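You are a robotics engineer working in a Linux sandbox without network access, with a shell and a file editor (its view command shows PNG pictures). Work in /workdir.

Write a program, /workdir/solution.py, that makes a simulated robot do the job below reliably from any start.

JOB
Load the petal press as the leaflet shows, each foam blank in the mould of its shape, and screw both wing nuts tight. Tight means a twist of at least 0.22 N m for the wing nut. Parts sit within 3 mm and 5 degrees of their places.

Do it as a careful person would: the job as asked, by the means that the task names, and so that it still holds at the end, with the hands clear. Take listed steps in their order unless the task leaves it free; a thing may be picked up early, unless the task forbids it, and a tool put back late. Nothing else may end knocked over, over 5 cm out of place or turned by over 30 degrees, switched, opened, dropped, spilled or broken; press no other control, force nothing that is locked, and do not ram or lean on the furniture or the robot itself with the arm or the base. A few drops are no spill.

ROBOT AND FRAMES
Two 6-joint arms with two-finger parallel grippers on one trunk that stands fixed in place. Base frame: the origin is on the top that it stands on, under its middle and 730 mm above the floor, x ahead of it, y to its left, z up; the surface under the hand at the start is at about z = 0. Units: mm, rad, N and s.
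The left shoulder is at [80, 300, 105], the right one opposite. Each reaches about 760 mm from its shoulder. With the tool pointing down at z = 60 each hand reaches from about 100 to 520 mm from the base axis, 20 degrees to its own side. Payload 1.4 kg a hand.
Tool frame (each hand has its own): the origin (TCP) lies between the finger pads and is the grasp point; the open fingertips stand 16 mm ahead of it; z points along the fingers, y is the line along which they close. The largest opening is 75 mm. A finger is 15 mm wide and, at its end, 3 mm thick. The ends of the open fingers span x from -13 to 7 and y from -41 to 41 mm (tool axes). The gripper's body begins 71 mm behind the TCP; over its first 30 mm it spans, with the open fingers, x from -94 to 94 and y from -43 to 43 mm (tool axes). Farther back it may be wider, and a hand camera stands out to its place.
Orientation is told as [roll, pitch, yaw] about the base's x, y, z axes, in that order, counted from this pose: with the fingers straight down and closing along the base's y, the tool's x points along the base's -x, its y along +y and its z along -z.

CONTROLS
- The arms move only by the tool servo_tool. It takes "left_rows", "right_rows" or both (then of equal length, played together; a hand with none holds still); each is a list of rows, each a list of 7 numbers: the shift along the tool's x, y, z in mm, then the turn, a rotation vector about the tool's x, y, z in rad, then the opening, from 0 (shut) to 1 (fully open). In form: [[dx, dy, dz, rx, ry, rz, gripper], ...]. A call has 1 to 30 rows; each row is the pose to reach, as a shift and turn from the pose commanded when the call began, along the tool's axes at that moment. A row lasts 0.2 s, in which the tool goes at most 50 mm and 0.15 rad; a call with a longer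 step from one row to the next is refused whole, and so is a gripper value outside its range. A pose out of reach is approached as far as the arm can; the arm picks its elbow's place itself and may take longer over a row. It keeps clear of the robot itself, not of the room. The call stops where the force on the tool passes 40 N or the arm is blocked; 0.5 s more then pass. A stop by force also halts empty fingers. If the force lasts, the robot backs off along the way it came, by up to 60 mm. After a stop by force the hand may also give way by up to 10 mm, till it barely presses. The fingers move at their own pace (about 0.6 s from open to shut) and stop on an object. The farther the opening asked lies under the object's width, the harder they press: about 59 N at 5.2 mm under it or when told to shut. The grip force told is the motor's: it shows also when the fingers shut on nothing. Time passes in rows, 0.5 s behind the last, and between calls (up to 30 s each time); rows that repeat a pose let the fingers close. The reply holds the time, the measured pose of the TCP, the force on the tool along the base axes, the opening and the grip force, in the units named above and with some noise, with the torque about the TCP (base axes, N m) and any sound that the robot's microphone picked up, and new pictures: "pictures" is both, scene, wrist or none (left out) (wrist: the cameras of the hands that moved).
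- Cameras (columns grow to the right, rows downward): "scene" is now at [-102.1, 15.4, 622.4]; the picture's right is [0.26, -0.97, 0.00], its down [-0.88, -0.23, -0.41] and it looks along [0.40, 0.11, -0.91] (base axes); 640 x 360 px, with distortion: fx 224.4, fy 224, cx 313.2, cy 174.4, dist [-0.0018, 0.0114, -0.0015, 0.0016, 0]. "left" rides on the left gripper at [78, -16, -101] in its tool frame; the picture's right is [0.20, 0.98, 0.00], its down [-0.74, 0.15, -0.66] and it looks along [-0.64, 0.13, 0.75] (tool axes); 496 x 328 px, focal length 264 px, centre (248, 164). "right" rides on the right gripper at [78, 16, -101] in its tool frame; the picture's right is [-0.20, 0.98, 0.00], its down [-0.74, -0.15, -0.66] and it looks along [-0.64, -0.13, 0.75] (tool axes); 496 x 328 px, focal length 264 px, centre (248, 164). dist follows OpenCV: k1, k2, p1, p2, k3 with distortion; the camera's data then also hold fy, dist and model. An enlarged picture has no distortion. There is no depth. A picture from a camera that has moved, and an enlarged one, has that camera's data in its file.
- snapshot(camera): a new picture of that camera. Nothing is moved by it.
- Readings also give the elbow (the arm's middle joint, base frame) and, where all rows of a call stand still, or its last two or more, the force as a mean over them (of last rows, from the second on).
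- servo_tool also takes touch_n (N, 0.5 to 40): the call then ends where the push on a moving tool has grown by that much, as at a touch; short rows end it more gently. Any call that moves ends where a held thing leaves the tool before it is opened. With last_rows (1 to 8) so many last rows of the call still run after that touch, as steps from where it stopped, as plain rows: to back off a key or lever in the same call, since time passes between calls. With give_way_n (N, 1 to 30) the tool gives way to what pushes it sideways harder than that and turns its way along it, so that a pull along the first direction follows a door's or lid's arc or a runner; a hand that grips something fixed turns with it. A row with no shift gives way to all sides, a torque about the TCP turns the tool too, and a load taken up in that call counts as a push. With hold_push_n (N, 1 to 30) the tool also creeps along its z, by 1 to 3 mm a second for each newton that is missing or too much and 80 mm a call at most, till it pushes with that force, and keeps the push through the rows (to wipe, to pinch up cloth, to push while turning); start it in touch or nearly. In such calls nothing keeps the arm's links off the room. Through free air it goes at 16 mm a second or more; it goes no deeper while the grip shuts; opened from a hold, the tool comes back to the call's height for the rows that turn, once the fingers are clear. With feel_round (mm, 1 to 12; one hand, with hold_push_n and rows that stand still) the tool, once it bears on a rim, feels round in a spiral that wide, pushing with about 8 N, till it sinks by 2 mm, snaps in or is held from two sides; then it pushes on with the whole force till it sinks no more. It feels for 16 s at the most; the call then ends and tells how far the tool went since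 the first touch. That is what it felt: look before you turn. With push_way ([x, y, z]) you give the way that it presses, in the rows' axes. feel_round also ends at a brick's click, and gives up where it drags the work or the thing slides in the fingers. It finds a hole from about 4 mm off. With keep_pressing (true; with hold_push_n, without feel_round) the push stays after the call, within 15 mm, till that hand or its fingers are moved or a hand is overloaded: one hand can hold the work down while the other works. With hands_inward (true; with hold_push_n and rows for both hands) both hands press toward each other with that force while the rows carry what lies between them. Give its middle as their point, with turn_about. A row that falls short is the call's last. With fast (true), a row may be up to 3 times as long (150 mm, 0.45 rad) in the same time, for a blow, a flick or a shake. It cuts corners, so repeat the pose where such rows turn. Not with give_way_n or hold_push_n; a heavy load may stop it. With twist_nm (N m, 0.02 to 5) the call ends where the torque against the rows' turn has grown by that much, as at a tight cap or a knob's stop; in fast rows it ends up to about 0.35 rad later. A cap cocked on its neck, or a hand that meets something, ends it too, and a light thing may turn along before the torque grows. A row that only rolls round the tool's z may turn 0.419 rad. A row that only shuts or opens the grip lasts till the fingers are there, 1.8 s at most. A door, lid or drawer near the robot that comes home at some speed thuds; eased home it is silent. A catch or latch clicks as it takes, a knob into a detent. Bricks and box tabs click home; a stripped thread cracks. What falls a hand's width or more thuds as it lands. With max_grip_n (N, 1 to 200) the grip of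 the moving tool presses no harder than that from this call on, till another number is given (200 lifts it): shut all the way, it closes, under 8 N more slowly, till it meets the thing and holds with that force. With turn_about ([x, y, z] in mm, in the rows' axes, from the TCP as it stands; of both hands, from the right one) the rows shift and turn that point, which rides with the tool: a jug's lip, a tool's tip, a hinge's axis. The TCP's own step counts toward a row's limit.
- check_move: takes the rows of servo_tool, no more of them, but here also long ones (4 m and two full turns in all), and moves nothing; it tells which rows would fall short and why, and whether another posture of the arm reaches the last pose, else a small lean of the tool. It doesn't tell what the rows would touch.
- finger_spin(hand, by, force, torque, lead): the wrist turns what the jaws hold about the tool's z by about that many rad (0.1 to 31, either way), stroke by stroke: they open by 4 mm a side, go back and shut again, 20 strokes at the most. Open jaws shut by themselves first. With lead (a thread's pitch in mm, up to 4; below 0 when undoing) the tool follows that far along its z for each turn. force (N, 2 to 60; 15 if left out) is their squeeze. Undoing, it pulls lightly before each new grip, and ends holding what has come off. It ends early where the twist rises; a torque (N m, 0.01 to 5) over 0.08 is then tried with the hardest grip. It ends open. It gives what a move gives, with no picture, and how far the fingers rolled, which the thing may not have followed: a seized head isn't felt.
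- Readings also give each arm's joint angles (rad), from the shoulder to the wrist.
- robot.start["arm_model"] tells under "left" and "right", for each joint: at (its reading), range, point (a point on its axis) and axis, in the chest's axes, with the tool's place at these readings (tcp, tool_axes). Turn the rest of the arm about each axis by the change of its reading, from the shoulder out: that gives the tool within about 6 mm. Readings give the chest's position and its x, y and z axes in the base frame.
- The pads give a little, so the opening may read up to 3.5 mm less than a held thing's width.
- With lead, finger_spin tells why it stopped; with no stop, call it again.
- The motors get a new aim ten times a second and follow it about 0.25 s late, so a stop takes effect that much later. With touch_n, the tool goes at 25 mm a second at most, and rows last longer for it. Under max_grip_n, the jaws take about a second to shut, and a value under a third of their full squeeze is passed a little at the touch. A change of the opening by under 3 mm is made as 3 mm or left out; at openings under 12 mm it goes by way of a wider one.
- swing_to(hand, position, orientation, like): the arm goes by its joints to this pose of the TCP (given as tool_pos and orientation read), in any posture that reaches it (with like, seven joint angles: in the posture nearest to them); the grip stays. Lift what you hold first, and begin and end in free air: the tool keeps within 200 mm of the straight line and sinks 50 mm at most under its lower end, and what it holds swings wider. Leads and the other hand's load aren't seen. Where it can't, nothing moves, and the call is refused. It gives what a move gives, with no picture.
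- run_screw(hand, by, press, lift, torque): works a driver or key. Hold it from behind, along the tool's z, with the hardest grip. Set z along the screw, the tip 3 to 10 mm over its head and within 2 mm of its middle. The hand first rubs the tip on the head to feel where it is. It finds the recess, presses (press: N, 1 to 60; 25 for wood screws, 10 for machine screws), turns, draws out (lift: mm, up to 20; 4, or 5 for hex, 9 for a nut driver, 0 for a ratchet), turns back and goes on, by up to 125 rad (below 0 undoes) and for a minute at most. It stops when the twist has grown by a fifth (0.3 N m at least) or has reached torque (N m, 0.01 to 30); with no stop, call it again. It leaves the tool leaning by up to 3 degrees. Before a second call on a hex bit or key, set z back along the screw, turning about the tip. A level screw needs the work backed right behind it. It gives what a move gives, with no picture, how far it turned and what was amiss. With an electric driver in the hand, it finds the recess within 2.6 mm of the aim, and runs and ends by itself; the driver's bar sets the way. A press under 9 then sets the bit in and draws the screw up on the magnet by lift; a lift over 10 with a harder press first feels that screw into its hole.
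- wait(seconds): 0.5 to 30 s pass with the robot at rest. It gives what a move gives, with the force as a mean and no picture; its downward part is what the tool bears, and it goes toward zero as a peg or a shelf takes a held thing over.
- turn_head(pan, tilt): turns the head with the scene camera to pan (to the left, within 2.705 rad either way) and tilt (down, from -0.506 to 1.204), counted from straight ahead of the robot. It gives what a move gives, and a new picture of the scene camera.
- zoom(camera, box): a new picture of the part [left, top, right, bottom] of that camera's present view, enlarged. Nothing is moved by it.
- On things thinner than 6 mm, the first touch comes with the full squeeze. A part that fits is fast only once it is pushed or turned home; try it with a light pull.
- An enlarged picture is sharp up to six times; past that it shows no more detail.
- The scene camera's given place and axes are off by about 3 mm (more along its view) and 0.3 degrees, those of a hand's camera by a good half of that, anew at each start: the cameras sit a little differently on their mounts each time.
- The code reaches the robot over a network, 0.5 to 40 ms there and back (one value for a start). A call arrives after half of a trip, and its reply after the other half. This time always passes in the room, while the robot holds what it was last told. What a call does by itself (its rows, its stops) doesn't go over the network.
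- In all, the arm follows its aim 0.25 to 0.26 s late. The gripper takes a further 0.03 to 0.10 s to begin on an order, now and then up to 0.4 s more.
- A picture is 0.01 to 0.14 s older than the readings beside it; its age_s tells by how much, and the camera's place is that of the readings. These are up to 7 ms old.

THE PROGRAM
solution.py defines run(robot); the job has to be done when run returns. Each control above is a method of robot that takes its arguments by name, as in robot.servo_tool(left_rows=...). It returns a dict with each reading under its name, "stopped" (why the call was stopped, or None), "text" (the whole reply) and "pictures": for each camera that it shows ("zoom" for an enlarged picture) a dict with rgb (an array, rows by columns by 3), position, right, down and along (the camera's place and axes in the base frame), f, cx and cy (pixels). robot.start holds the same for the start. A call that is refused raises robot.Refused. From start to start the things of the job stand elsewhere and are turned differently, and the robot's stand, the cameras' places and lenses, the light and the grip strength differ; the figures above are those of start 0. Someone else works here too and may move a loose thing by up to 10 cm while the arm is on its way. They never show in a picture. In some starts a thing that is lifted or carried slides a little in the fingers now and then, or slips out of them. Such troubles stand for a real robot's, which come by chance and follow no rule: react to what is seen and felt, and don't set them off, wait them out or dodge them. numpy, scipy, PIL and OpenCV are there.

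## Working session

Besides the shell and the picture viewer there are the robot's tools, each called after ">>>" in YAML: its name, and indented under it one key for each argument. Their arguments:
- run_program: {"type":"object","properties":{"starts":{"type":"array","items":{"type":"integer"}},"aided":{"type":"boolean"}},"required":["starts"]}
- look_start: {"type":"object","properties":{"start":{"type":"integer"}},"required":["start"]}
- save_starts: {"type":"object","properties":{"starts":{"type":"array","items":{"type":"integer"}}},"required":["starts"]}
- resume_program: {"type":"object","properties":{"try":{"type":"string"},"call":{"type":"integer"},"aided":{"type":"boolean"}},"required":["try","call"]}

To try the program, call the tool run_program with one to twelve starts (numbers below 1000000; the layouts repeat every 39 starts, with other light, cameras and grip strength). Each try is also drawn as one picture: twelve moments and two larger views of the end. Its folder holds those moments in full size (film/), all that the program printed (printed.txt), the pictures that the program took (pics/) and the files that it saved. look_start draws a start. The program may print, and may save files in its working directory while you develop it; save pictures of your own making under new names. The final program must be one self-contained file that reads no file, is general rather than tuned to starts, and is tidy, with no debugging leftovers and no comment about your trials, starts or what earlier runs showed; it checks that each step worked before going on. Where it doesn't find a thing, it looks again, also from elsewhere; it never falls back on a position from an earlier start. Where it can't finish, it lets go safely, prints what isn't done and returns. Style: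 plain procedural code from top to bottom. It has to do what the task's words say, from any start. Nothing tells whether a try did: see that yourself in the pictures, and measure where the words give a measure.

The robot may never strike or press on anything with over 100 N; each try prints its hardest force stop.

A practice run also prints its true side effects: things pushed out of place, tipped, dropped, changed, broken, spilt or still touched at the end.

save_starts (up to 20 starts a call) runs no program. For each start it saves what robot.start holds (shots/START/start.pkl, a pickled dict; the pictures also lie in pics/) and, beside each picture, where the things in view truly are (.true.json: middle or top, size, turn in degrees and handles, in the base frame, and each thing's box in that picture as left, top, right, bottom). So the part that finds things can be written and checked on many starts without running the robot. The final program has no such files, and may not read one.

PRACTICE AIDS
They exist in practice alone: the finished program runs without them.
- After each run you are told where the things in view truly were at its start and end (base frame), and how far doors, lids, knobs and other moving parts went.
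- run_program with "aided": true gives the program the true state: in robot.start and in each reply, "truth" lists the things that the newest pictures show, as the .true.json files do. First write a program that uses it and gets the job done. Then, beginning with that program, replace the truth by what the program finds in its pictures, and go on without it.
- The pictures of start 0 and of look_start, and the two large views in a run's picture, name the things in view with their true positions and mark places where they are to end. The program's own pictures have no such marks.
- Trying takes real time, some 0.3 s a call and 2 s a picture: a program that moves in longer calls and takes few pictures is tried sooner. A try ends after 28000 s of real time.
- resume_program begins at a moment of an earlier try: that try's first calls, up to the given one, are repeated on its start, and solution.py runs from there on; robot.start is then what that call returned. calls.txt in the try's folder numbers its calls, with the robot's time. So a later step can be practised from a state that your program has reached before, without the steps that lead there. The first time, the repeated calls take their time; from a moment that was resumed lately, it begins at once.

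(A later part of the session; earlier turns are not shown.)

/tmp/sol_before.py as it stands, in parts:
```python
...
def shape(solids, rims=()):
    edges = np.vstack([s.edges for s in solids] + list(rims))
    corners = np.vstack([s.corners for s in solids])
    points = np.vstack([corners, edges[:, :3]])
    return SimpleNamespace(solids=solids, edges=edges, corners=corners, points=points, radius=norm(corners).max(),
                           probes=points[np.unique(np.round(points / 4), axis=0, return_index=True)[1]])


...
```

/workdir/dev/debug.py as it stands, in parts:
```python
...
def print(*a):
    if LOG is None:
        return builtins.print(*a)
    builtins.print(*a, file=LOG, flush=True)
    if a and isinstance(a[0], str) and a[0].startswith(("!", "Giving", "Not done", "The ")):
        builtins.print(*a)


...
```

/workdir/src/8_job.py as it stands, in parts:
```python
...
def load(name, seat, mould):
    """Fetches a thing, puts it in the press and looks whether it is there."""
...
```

```bash
cd /workdir && sed -n 1830,2120p solution.py; tail -n 40 runs/077_start501/calls.txt | cut -c1-220
```

```text
def covers_last(view, name):
    """Whether a plate's own colour shows where that of the part before it in the stack would show without it."""
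    plain = cv2.erode(blurred(view, 0.5), np.ones((5, 5)))  # without the white veins of the covers
    patch = apply(thing_pose(name), list(product(range(-24, 25, 2), range(-9, 10), [4])))
    shades, shown = tones_at(view, plain, name, patch)
    own, last = (np.array(COLOURS[colour_of(each)][0][:2]) for each in (name, STACK[STACK.index(name) - 1]))
    shares = (shades[shown, :2] - table_map([view]).grey[:2] - last) @ (own - last) / norm(own - last) ** 2
    return shown.mean() > 0.3 and np.median(shares) > 0.5


def shows_at(hand, name, seat, leeway):
    """Whether a thing shows on the studs at its seat, give or take a leeway in height; a nut may stand at any turn.
    If not, the thing is forgotten."""
    nut = kind_of(name) == "nut"
    sigma = spread(0.7, 0.7, leeway, 1, 1, 10 if nut else 0.5)
    set_thing(name, seat, sigma, "base")
    view = close_up(hand, name) or snapshot(hand)
    press_seen = observe(view, "base")
    if nut:
        press, blockers = inv(eye_pose(view)) @ thing_pose("base"), blockers_for(view, name)
        prior = np.diag(sigma ** 2 + (1, 1, 1, 0, 0, 0))
        seat = max((seat @ turn(z=yaw * DEG) for yaw in range(0, 180, 30)),
                   key=lambda T: fit(view, SHAPES[name], press @ T, prior, blockers).merit)
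        set_thing(name, seat, sigma, "base")
    seen, found = observe(view, name), in_press(name)
    height = np.clip(found[2, 3], NUT_SEAT, THREAD_TOP) if nut else seat[2, 3]
    seat = shift(*seat[:2, 3], height) @ turn(z=heading(found))
    if seen and norm((found - seat)[:3, 3]) < 3.5 and (kind_of(name) != "plate" or covers_last(view, name)):
        set_thing(name, seat, spread(0.6, 0.6, 0.5, 0.1, 0.1, 3 if nut else 0.5), "base")
        return True
    del S.things[name]
    if press_seen is False:
        find_press(hand)
    return False


def overhang(view, name, mould, margin):
    """The area of the mould's top on which a blank's colour shows more than a margin outside its place.
    Infinite if the colour doesn't show in the hollow, None if too much is hidden."""
    grid = np.array(list(product(np.arange(-55, 55, 0.5), np.arange(-27, 27, 0.5), [PLATE_H])))
    beyond = outside(SHAPES[name], grid - (0, 0, PLATE_H - BLANK_H / 2))
    shades, shown = tones_at(view, blurred(view, 0.5), name, apply(thing_pose(mould), grid))
    band = (beyond > margin) & (beyond < 6)
    if shown[band].mean() < 0.5:
        return None
    inner, outer = (np.median(shades[shown & part], axis=0) for part in (beyond < -1, beyond > 5))
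    contrast = inner - outer
    shares = (shades[shown & band] - outer) * contrast
    like = shares[:, :2].sum(axis=1) > 0.5 * norm(contrast[:2]) ** 2
    like &= shares[:, 2] > 0.25 * contrast[2] ** 2  # a shadow has the hue of the white blank, but not its brightness
    return like.sum() / 4 if norm(contrast[:2]) > 0.4 else np.inf


def lies_in(hand, name, mould):
    """Looks from where the hand is and from both sides whether a blank lies in its hollow and not on the rim.
    If not, the blank is forgotten. Blur is given more room each time that a blank has had to be seen to."""
    S.things.pop(name, None)
    loosen(mould, spread(0.7, 0.7, 0, 0, 0, 0.3))
    areas, target = [], apply(thing_pose(mould), (0, 0, PLATE_H))
    margin, limit = min(2 + 0.15 * S.rejected.count(name), 3), max(15, 6 * S.rejected.count(name))
    postures = sorted(viewpoints(hand, target, 200) + viewpoints(hand, target, 240),
                      key=lambda q: (tool_at(hand, q) @ MOUNT[hand])[:3, 2] @ thing_pose(mould)[:3, 1])
    for q in [None] + postures[:1] + postures[-1:]:
        if q is not None:
            travel(hand, q, hold=3)
        view = zoom(hand, apply(thing_pose(mould), 1.1 * SHAPES[mould].points)) or snapshot(hand)
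        if observe(view, "base") is False:
            find_press(hand)
        elif observe(view, mould):
            area = overhang(view, name, mould, margin)
            areas += [] if area is None else [area]
        if max(areas, default=0) > limit:
            break
    if len(areas) < min(2, len(postures) + 1) or max(areas) > limit:
        S.rejected.append(name)
        return False
    set_thing(name, in_press(mould) @ shift(z=PLATE_H - HOLLOW), spread(0.6, 0.6, 0.5, 0.1, 0.1, 1), "base")
    return True


def is_in_place(hand, name, seat, mould=None):
    """Looks whether a thing is in its place in the press: from where the hand is, and then from elsewhere."""
    if mould:
        return lies_in(hand, name, mould)
    if shows_at(hand, name, seat, 3):
        return True
    for q in viewpoints(hand, (thing_pose("base") @ seat)[:3, 3], 210)[::-5][:2]:
        travel(hand, q, hold=3)
        if shows_at(hand, name, seat, 3):
            return True
    return False


def load(name, seat, mould):
    """Fetches a thing, puts it in the press and looks whether it is there."""
    base, kind, here = thing_pose("base"), kind_of(name), thing_pose(name)
    if S.things[name].holder not in HANDS and norm((in_press(name) - seat)[:3, 3] * (1, 1, 0.5)) < 8:
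        if is_in_place(nearer_hand(here), name, seat, mould):
            return
        if mould:  # a blank that has missed the hollow lies on the mould's top
            set_thing(name, shift(*here[:2, 3], (base @ seat)[2, 3]) @ turn(z=heading(here)), spread(3, 3, 1, 1, 1, 5))
        else:
            set_thing(name, here, spread(3, 3, 3, 3, 3, 5))
    seats = [base @ seat @ turn(z=yaw * DEG) for yaw in range(0, 180, 15 if kind == "nut" else 180)]
    over_studs = STUD_TOP + 8 - seat[2, 3]
    hand, place = fetch(name, seats, (6, 30) if mould else (6 * (kind == "washer"), over_studs / 2, over_studs))
    seat = inv(base) @ place
    with suppress(Slip):  # it may have fallen into place
        lay_in(hand, name, mould, seat) if mould else slide_on(hand, name, seat)
    rise(hand, 30 if mould else max(STUD_TOP + 10 - seat[2, 3], 30))
    if not is_in_place(hand, name, seat, mould):
        raise Setback(f"the {name} isn't in its place")


# ---------------------------------------------------------------- screwing a nut down

FORK_GAP, FORK_LIFT = 24, 22  # the fingers stand on both sides of the hub and push the wings


def fork_frame(fork):
    """The tool's axes at the nut's middle, leaning outward, before the roll."""
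    centre = apply(thing_pose(fork.nut), (0, 0, 12))
    return pose(centre, (0, 0, np.arctan2(*(centre - ARM_FOOT[fork.hand])[1::-1]))) @ turn(y=-fork.lean) @ DOWN


def fork_pose(fork, roll, lift=0):
    return shift(z=lift) @ fork_frame(fork) @ turn(z=roll) @ turn(y=-fork.dip) @ shift(4, 0, 8 - FINGERTIP)


def fork_roll(fork, across):
    """The roll at which the fingers stand apart along this direction."""
    x, y = np.linalg.solve(fork_frame(fork)[:2, :2], across[:2])
    return np.arctan2(-x, y)


def plan_fork(name):
    """The hand that can best turn a nut, how it leans, how it dips its camera, and its first and last roll."""
    best, fork = np.inf, None
    for hand, lean, dip, span, middle in product(HANDS, range(-10, 31, 5), (0, 8, 16), (208, 196), (0, -4, 4, -8, 8)):
        cost = abs(lean) / 5 + dip / 8 + (208 - span) / 4
        option = SimpleNamespace(nut=name, hand=hand, lean=lean * DEG, dip=dip * DEG,
                                 first=(middle - span / 2) * DEG, last=(middle + span / 2) * DEG)
        rolls = np.linspace(option.first, option.last, 9)
        if cost < best:
            poses = [fork_pose(option, roll, lift) for lift in (FORK_LIFT, -7) for roll in rolls]
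            cost += strain(hand, poses, FORK_GAP, [])
        if cost < best:
            best, fork = cost, option
    if fork is None:
        raise Setback(f"the {name} is out of reach")
    return fork


def press_home(fork):
    """Turns on in small steps and measures the twist. True once that is well above what counts as tight;
    the readings hold friction and noise, so the fewer of them there are, the higher they have to be."""
    hand, twists = fork.hand, []
    for roll in np.arange(fork_roll(fork, tool_pose(hand)[:3, 1]), fork.last, 1.5 * DEG):
        if not drive(hand, [joints_for(hand, fork_pose(fork, roll))], hold=3, learn=False):
            return False
        twists.append(S.reply[hand + "_wrist_torque"][2])
        if any(np.mean(twists[-count:]) > 2.3 * TIGHT + 0.3 / count for count in range(1, len(twists) + 1)):
            return True
    return False


def screw(name):
    """Runs a nut down in half turns, lifting the fork over its wings to go back, and makes it tight."""
    fork = plan_fork(name)
    hand = fork.hand

    def sweep(start, end, lift, step, **options):
        rolls = np.linspace(start, end, 2 + int(abs(end - start) / step))
        return drive(hand, [joints_for(hand, fork_pose(fork, roll, lift)) for roll in rolls], 1, **options)

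    def roll_at_wings():
        earliest = fork.first - 30 * DEG
        return max((fork_roll(fork, thing_pose(name)[:3, 0]) - earliest) % np.pi + earliest, fork.first)

    S.arms[hand].grip = FORK_GAP / FULL_OPENING
    travel(hand, joints_for(hand, fork_pose(fork, roll_at_wings(), FORK_LIFT)))
    seat = in_press(name)
    for _ in range(24):
        if not shows_at(hand, name, seat, 0.6):
            if not is_in_place(hand, name, seat):
                raise Setback(f"the {name} doesn't show on its stud")
            travel(hand, joints_for(hand, fork_pose(fork, roll_at_wings(), FORK_LIFT)))
        start, low = roll_at_wings(), in_press(name)[2, 3] < NUT_SEAT + 3
        sweep(fork_roll(fork, tool_pose(hand)[:3, 1]), start, FORK_LIFT, 0.135)
        straight(hand, fork_pose(fork, start), 8, learn=False)
        set_grip(hand, 0 if low else FORK_GAP - 3.5)  # a loose fork would ride over the wings of a stiff nut
        free = sweep(start, fork.last, 0, 0.06 if low else 0.1, twist_nm=TIGHT)
        tight = not free and low and press_home(fork)
        end = fork_roll(fork, tool_pose(hand)[:3, 1])
        set_grip(hand, FORK_GAP)
        sweep(end, end - 15 * DEG, 0, 0.12)
        straight(hand, fork_pose(fork, end - 15 * DEG, FORK_LIFT), 12, learn=False)
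        loosen("base", spread(0.5, 0.5, 0, 0, 0, 0.4) * (6 if low else 1))
        if tight:
            return
        seat = shift(z=-PITCH / 2 * free) @ in_press(name)
    raise Setback(f"the {name} doesn't get tight")


# ---------------------------------------------------------------- the job

TRIES = 12  # for each step


def begin(robot):
    """Finds the kit and learns the errors of both arms."""
    S.robot, S.reply = robot, robot.start
    start_arms()
    start_filter()
    S.lenses = {hand: as_view(hand, robot.start["pictures"][hand]) for hand in HANDS}
    S.lenses["scene"] = as_view("scene", take_reply(robot.turn_head(pan=0.15, tilt=1.05))["pictures"]["scene"])
    first = next(head_maps())[0]
    note_leaflet(first)
    for name in SHAPES:
        recognise(first, "scene", name)
    note_ground(first)
    note_pedestals()
    for hand in HANDS:
        persist(calibrate, "base", hand)
    if apply(inv(thing_pose("base")), ARM_FOOT[nearer_hand(thing_pose("base"))])[0] > 0:  # the far stud comes first
        turn_anchor("base", turn(z=np.pi))
    find(*(name for name in SHAPES if name not in S.things))
    note_pedestals()


def steps():
    """The leaflet's steps: each thing with its seat in the base's frame and, for a blank, its mould."""
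    level = BASE_H
    for colour, blank in LAYERS:
        yield colour + " mould", shift(z=level), None
        yield blank, shift(z=level + PLATE_H), colour + " mould"
        yield colour + " cover", shift(z=level + PLATE_H), None
        level += 2 * PLATE_H
    yield "bar", shift(z=level), None
    for kind, height in (("washer", level + BAR_H), ("nut", THREAD_TOP)):
        yield kind + " 1", shift(STUD_X, 0, height), None
        yield kind + " 2", shift(-STUD_X, 0, height), None


def do_step(name, seat, mould):
    if S.things[name].holder != "base":
        load(name, seat, mould)
    if kind_of(name) == "nut":
        screw(name)


def persist(step, name, *details):
    """Does a step with a thing, beginning it again after each setback. Every other try begins with empty hands,
    and the later ones of these with a new search, as something else may have been taken for the thing."""
    for attempt in range(TRIES):
        try:
            for hand in HANDS if attempt % 2 == 0 else ():
                set_aside(hand)
            doubt = attempt % 2 == 0 and attempt > 3
            if (name not in S.things or doubt and not S.things[name].holder) and not find(name, hands_first=doubt):
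                raise Setback(f"the {name} isn't to be found")
            return step(name, *details)
        except (Setback, S.robot.Refused) as setback:
            if attempt == TRIES - 1:
                raise
            print("Trying again:", setback)


def run(robot):
    undone = list(steps())
    try:
        begin(robot)
        while undone:
            persist(do_step, *undone[0])
            del undone[0]
    except (Setback, robot.Refused) as trouble:
        print("Giving up:", trouble)
    for hand in HANDS:
        try:
            set_aside(hand)
            park(hand)
        except (Setback, robot.Refused) as trouble:
            print(f"The {hand} hand may not be clear:", trouble)
    if undone:
        print("Not done (not in place, or not tight):", ", ".join(name for name, _, _ in undone))
    else:
        print("The press is loaded and both wing nuts are tight.")
1048 1784.7 s servo_tool
1049 1786.0 s servo_tool
1050 1787.3 s servo_tool
1051 1788.7 s servo_tool
1052 1790.0 s servo_tool
1053 1791.3 s servo_tool
1054 1792.6 s servo_tool
1055 1794.0 s servo_tool
1056 1795.3 s servo_tool
1057 1796.6 s servo_tool
1058 1797.9 s servo_tool
1059 1799.2 s servo_tool
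1060 1800.6 s servo_tool
1061 1801.9 s servo_tool
1062 1803.2 s servo_tool
1063 1804.5 s servo_tool
1064 1805.8 s servo_tool
1065 1807.2 s servo_tool
1066 1808.5 s servo_tool
1067 1809.8 s servo_tool
1068 1811.1 s servo_tool
1069 1812.5 s servo_tool
1070 1813.8 s servo_tool
1071 1815.1 s servo_tool
1072 1816.4 s servo_tool
1073 1817.7 s servo_tool
1074 1819.1 s servo_tool
1075 1820.4 s servo_tool
1076 1821.7 s servo_tool
1077 1823.0 s servo_tool
1078 1824.3 s servo_tool
1079 1825.7 s servo_tool
1080 1827.0 s servo_tool
1081 1827.9 s servo_tool
1082 1829.4 s servo_tool
1083 1830.8 s servo_tool
1084 1831.5 s swing_to
1085 1836.1 s servo_tool
1086 1840.6 s servo_tool
1087 1842.3 s servo_tool
```

```bash
cd /workdir && ls runs/077_start501/pics | wc -l && ls runs/077_start501/pics | sed -n 60,110p | tr '\n' ' '; echo; ls runs/077_start501/film | tr '\n' ' '; f=$(ls runs/077_start501/pics/*zoom*.json | sed -n 60p); echo $f; cat $f
```

```text
526
037_zoom.png 042_left.json 042_left.png 046_left.json 046_left.png 051_left.json 051_left.png 056_left.json 056_left.png 065_right.json 065_right.png 069_right.json 069_right.png 074_right.json 074_right.png 077_right.json 077_right.png 087_left.json 087_left.png 089_left.json 089_left.png 091_left.json 091_left.png 096_left.json 096_left.png 1002_zoom.json 1002_zoom.png 1012_zoom.json 1012_zoom.png 101_left.json 101_left.png 1023_zoom.json 1023_zoom.png 102_zoom.json 102_zoom.png 1033_zoom.json 1033_zoom.png 1043_zoom.json 1043_zoom.png 1056_zoom.json 1056_zoom.png 1067_zoom.json 1067_zoom.png 1078_zoom.json 1078_zoom.png 113_left.json 113_left.png 114_zoom.json 114_zoom.png 116_left.json 116_left.png 
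00_0s.png 01_40s.png 02_95s.png 03_154s.png 04_254s.png 05_393s.png 06_638s.png 07_790s.png 08_983s.png 09_1214s.png 10_1498s.png 11_1842s.png runs/077_start501/pics/335_zoom.json
{"position": [140.1, 138.1, 200.8], "right": [-0.2643, 0.8684, -0.4196], "down": [0.3138, 0.4888, 0.8141], "along": [0.912, 0.0835, -0.4017], "f": 517.0, "cx": 235.3, "cy": 319.9, "age_s": 0.118}
```

```bash
cd /workdir && cat > /tmp/blanks.py <<'EOF'
import glob, json, sys, cv2, numpy as np, re
rows=[]
for d in sorted(glob.glob('runs/%s_start*'%sys.argv[1])):
    z=[]
    for j in glob.glob(d+'/pics/*_zoom.json'):
        n=int(j.split('/')[-1].split('_')[0]); m=json.load(open(j))
        if m['position'][2]<500: z.append(n)
    z.sort()
    def name(n): return glob.glob(d+'/pics/%03d_zoom.png'%n)[0]
    best={}
    for n in z:
        im=cv2.imread(name(n)); h,w=im.shape[:2]
        c=im[h//2-20:h//2+20,w//2-20:w//2+20].reshape(-1,3).astype(float); b,g,r=np.median(c,axis=0)
        hsv=cv2.cvtColor(im,cv2.COLOR_BGR2HSV); H,Sa=hsv[...,0],hsv[...,1]
        blue=((H>100)&(H<120)&(Sa>100)).mean(); orange=((H>5)&(H<20)&(Sa>140)).mean(); teal=((H>80)&(H<100)&(Sa>100)).mean()
        if g>1.4*r and g>1.3*b and blue>0.05: best['leaf']=n
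        if r>2.5*g and r>1.8*b and teal>0.05: best['tulip']=n
        if min(r,g,b)>0.7*max(r,g,b) and g>110 and orange>0.08 and 'leaf' in best and 'tulip' not in best: best['lily']=n
    tiles=[]
    for k in ('leaf','lily','tulip'):
        t=cv2.resize(cv2.imread(name(best[k])),(248,164),interpolation=cv2.INTER_AREA) if k in best else np.zeros((164,248,3),np.uint8)
        cv2.putText(t,'%s #%s'%(d.split('start')[1],best.get(k)),(3,14),0,0.5,(0,255,255),1); tiles.append(t)
    rows.append(np.hstack(tiles))
if len(rows)%2: rows.append(rows[0]*0)
cv2.imwrite('/tmp/blanks.png',np.vstack([np.hstack(rows[i:i+2]) for i in range(0,len(rows),2)]))
ends=[cv2.imread(sorted(glob.glob(d+'/film/*.png'))[-1]) for d in sorted(glob.glob('runs/%s_start*'%sys.argv[1]))]
print(ends[0].shape)
ends=[cv2.resize(e[:220,150:520],(481,286),interpolation=cv2.INTER_CUBIC) for e in ends]
cv2.imwrite('/tmp/ends.png',np.vstack([np.hstack(ends[i:i+3]) for i in range(0,len(ends),3)]))
EOF
python3 /tmp/blanks.py 077
```

```text
(400, 640, 3)
```

View /tmp/blanks.png

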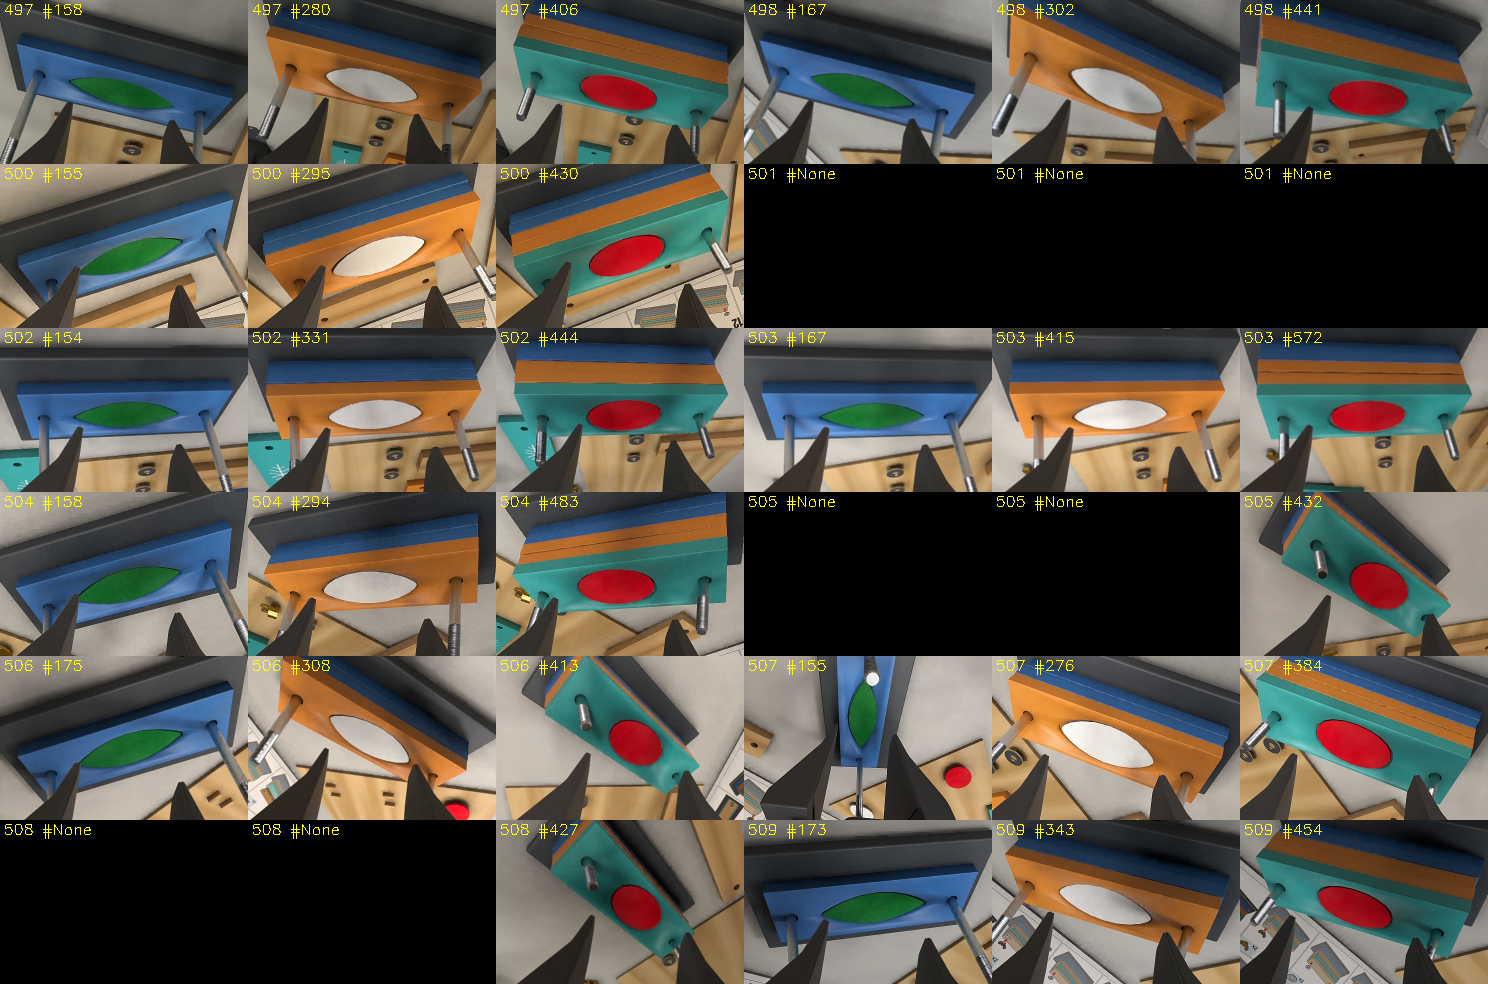

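View /tmp/ends.png

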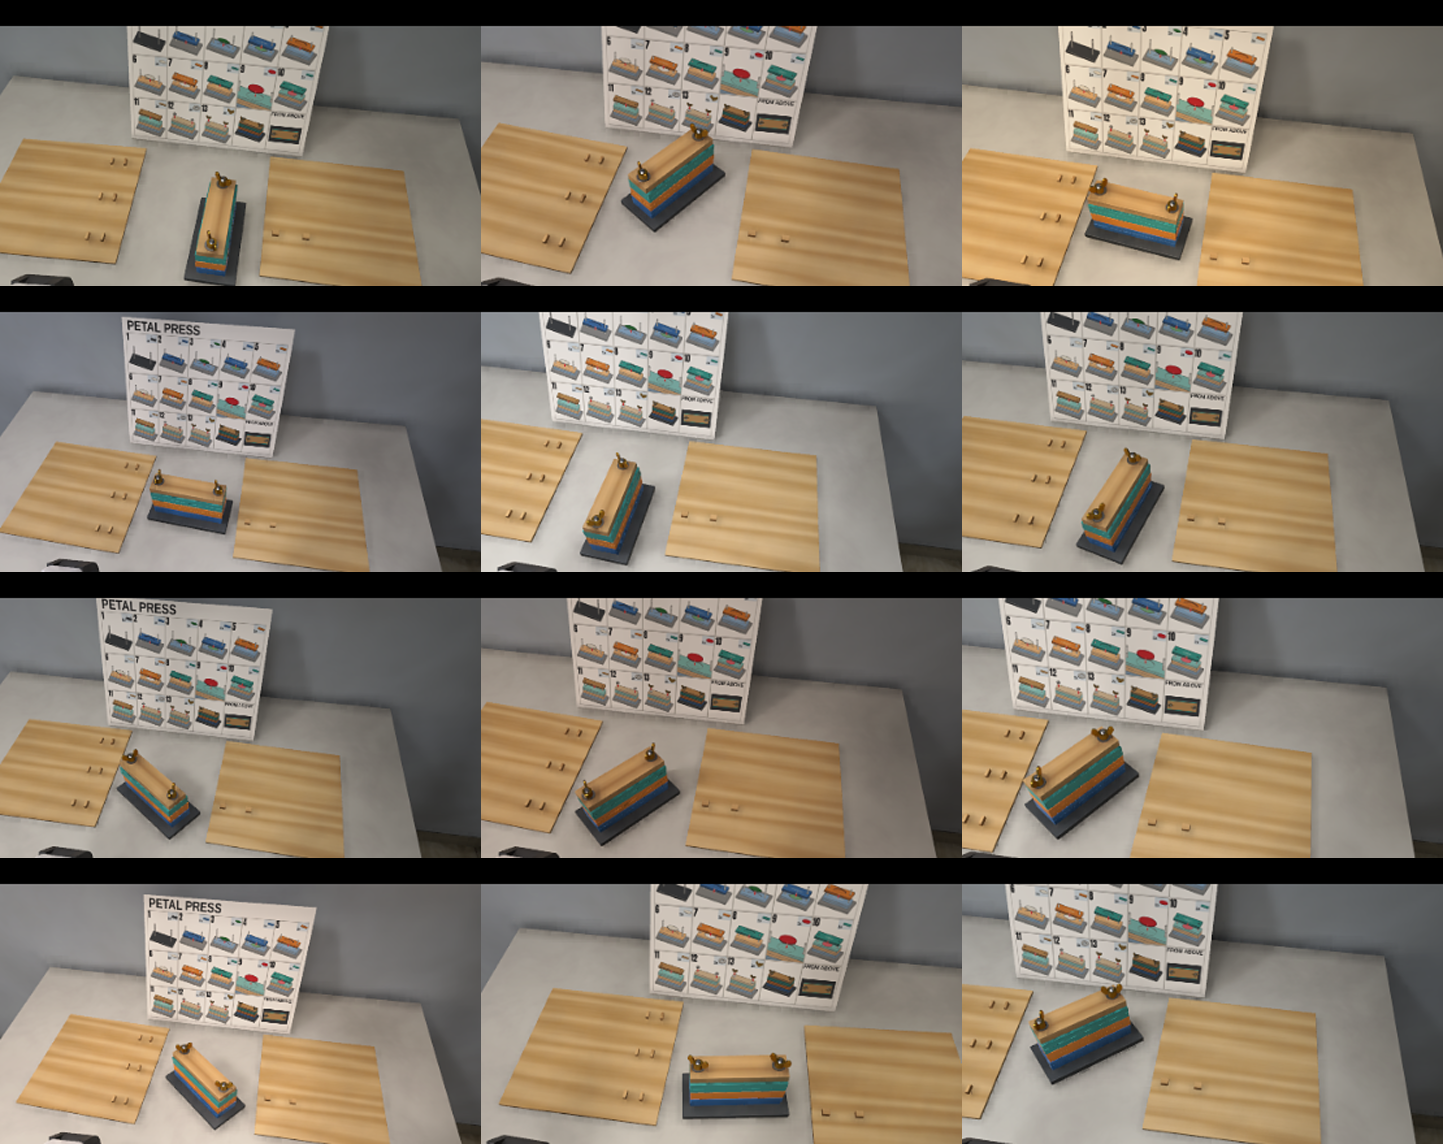

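```bash
cd /workdir && cat > /tmp/b2.py <<'EOF'
import glob, json, cv2, numpy as np
rows=[]
for s in (501,505,508):
    d='runs/077_start%d'%s
    z=sorted(int(j.split('/')[-1].split('_')[0]) for j in glob.glob(d+'/pics/*_zoom.json') if json.load(open(j))['position'][2]<500)
    z=z[:18]; print(s,z)
    t=[]
    for n in z:
        im=cv2.resize(cv2.imread(d+'/pics/%03d_zoom.png'%n),(248,164),interpolation=cv2.INTER_AREA); cv2.putText(im,'%d #%d'%(s,n),(3,14),0,0.5,(0,255,255),1); t.append(im)
    k=18 if s==501 else 12
    rows+= [np.hstack(t[i:i+6]) for i in range(0,k,6)]
cv2.imwrite('/tmp/b2.png',np.vstack(rows))
EOF
python3 /tmp/b2.py
```

```text
501 [157, 176, 192, 197, 201, 332, 335, 340, 467, 471, 475, 563, 565, 567, 572, 578, 583, 586]
505 [151, 156, 160, 317, 320, 324, 332, 425, 428, 432, 511, 514, 516, 524, 530, 535, 539, 543]
508 [161, 166, 171, 292, 297, 301, 418, 422, 427, 515, 517, 519, 528, 532, 539, 542, 546, 555]
```

View /tmp/b2.png

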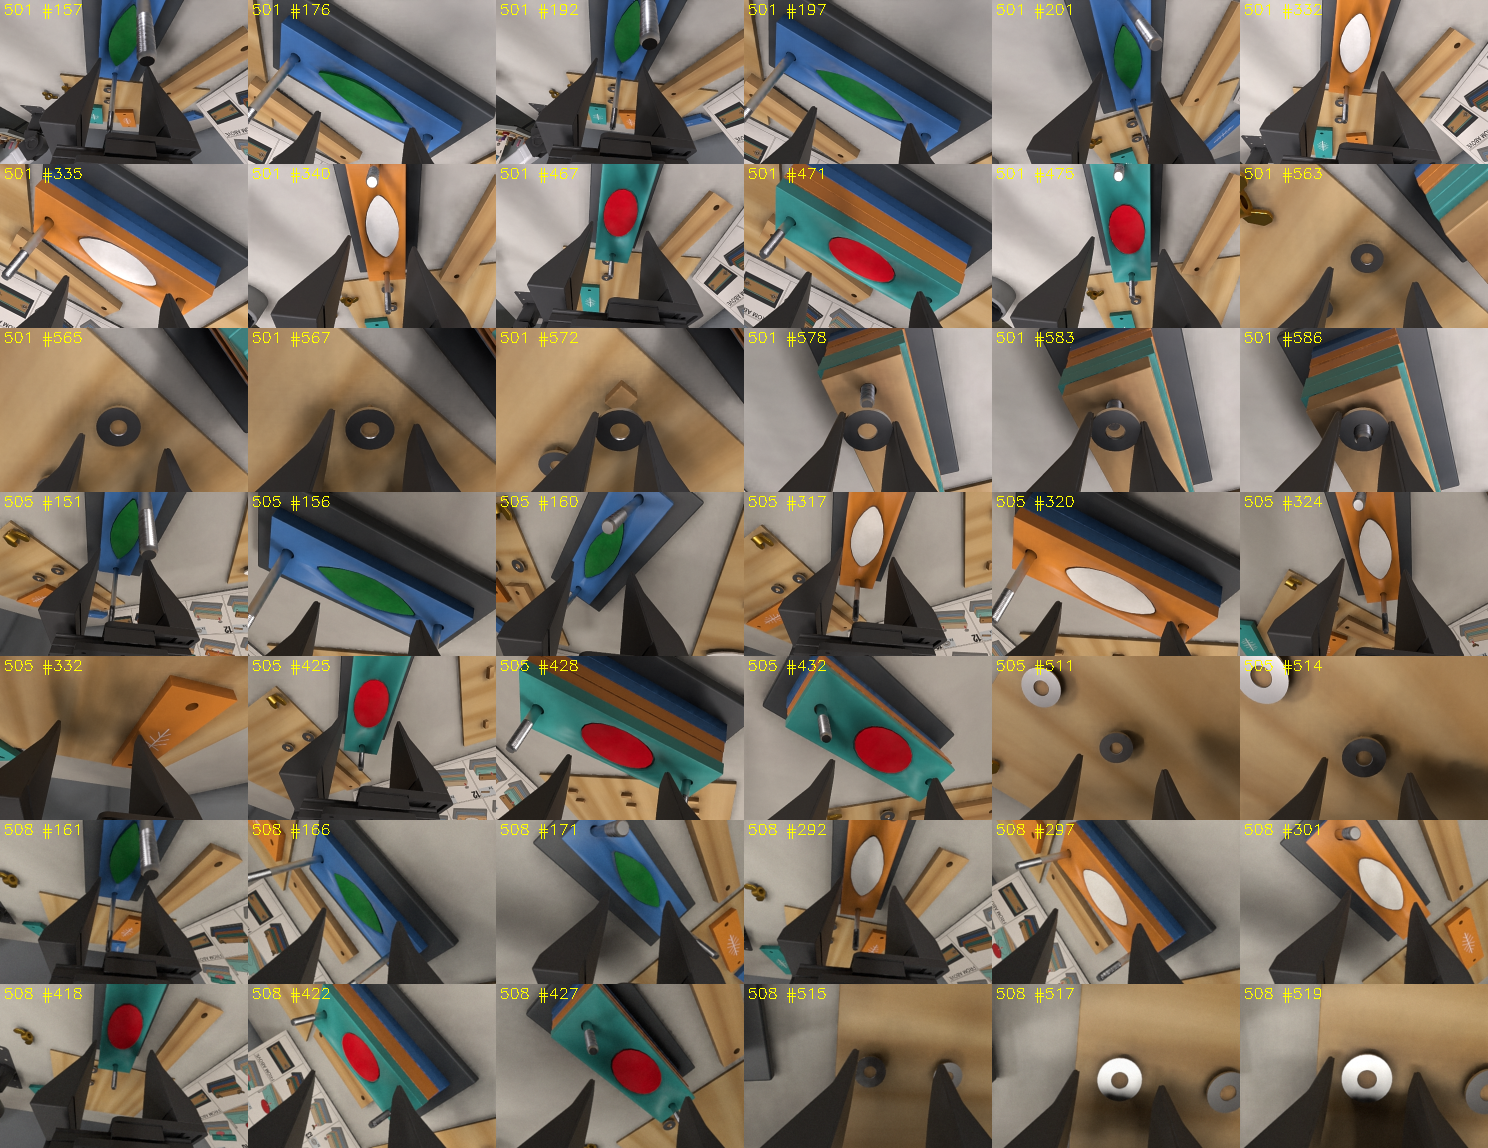

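```bash
cd /workdir && cat > /tmp/b3.py <<'EOF'
import glob, json, cv2, numpy as np
d='runs/077_start503'
fs=sorted(glob.glob(d+'/pics/*.png'),key=lambda f:int(f.split('/')[-1].split('_')[0]))
fs=[f for f in fs if 168<=int(f.split('/')[-1].split('_')[0])<=375]
print(len(fs))
t=[]
for f in fs[:63]:
    im=cv2.resize(cv2.imread(f),(213,140),interpolation=cv2.INTER_AREA); cv2.putText(im,f.split('/')[-1][:-4],(3,14),0,0.5,(0,255,255),1); t.append(im)
while len(t)%7: t.append(t[0]*0)
cv2.imwrite('/tmp/b3.png',np.vstack([np.hstack(t[i:i+7]) for i in range(0,len(t),7)]))
EOF
python3 /tmp/b3.py
```

```text
67
```

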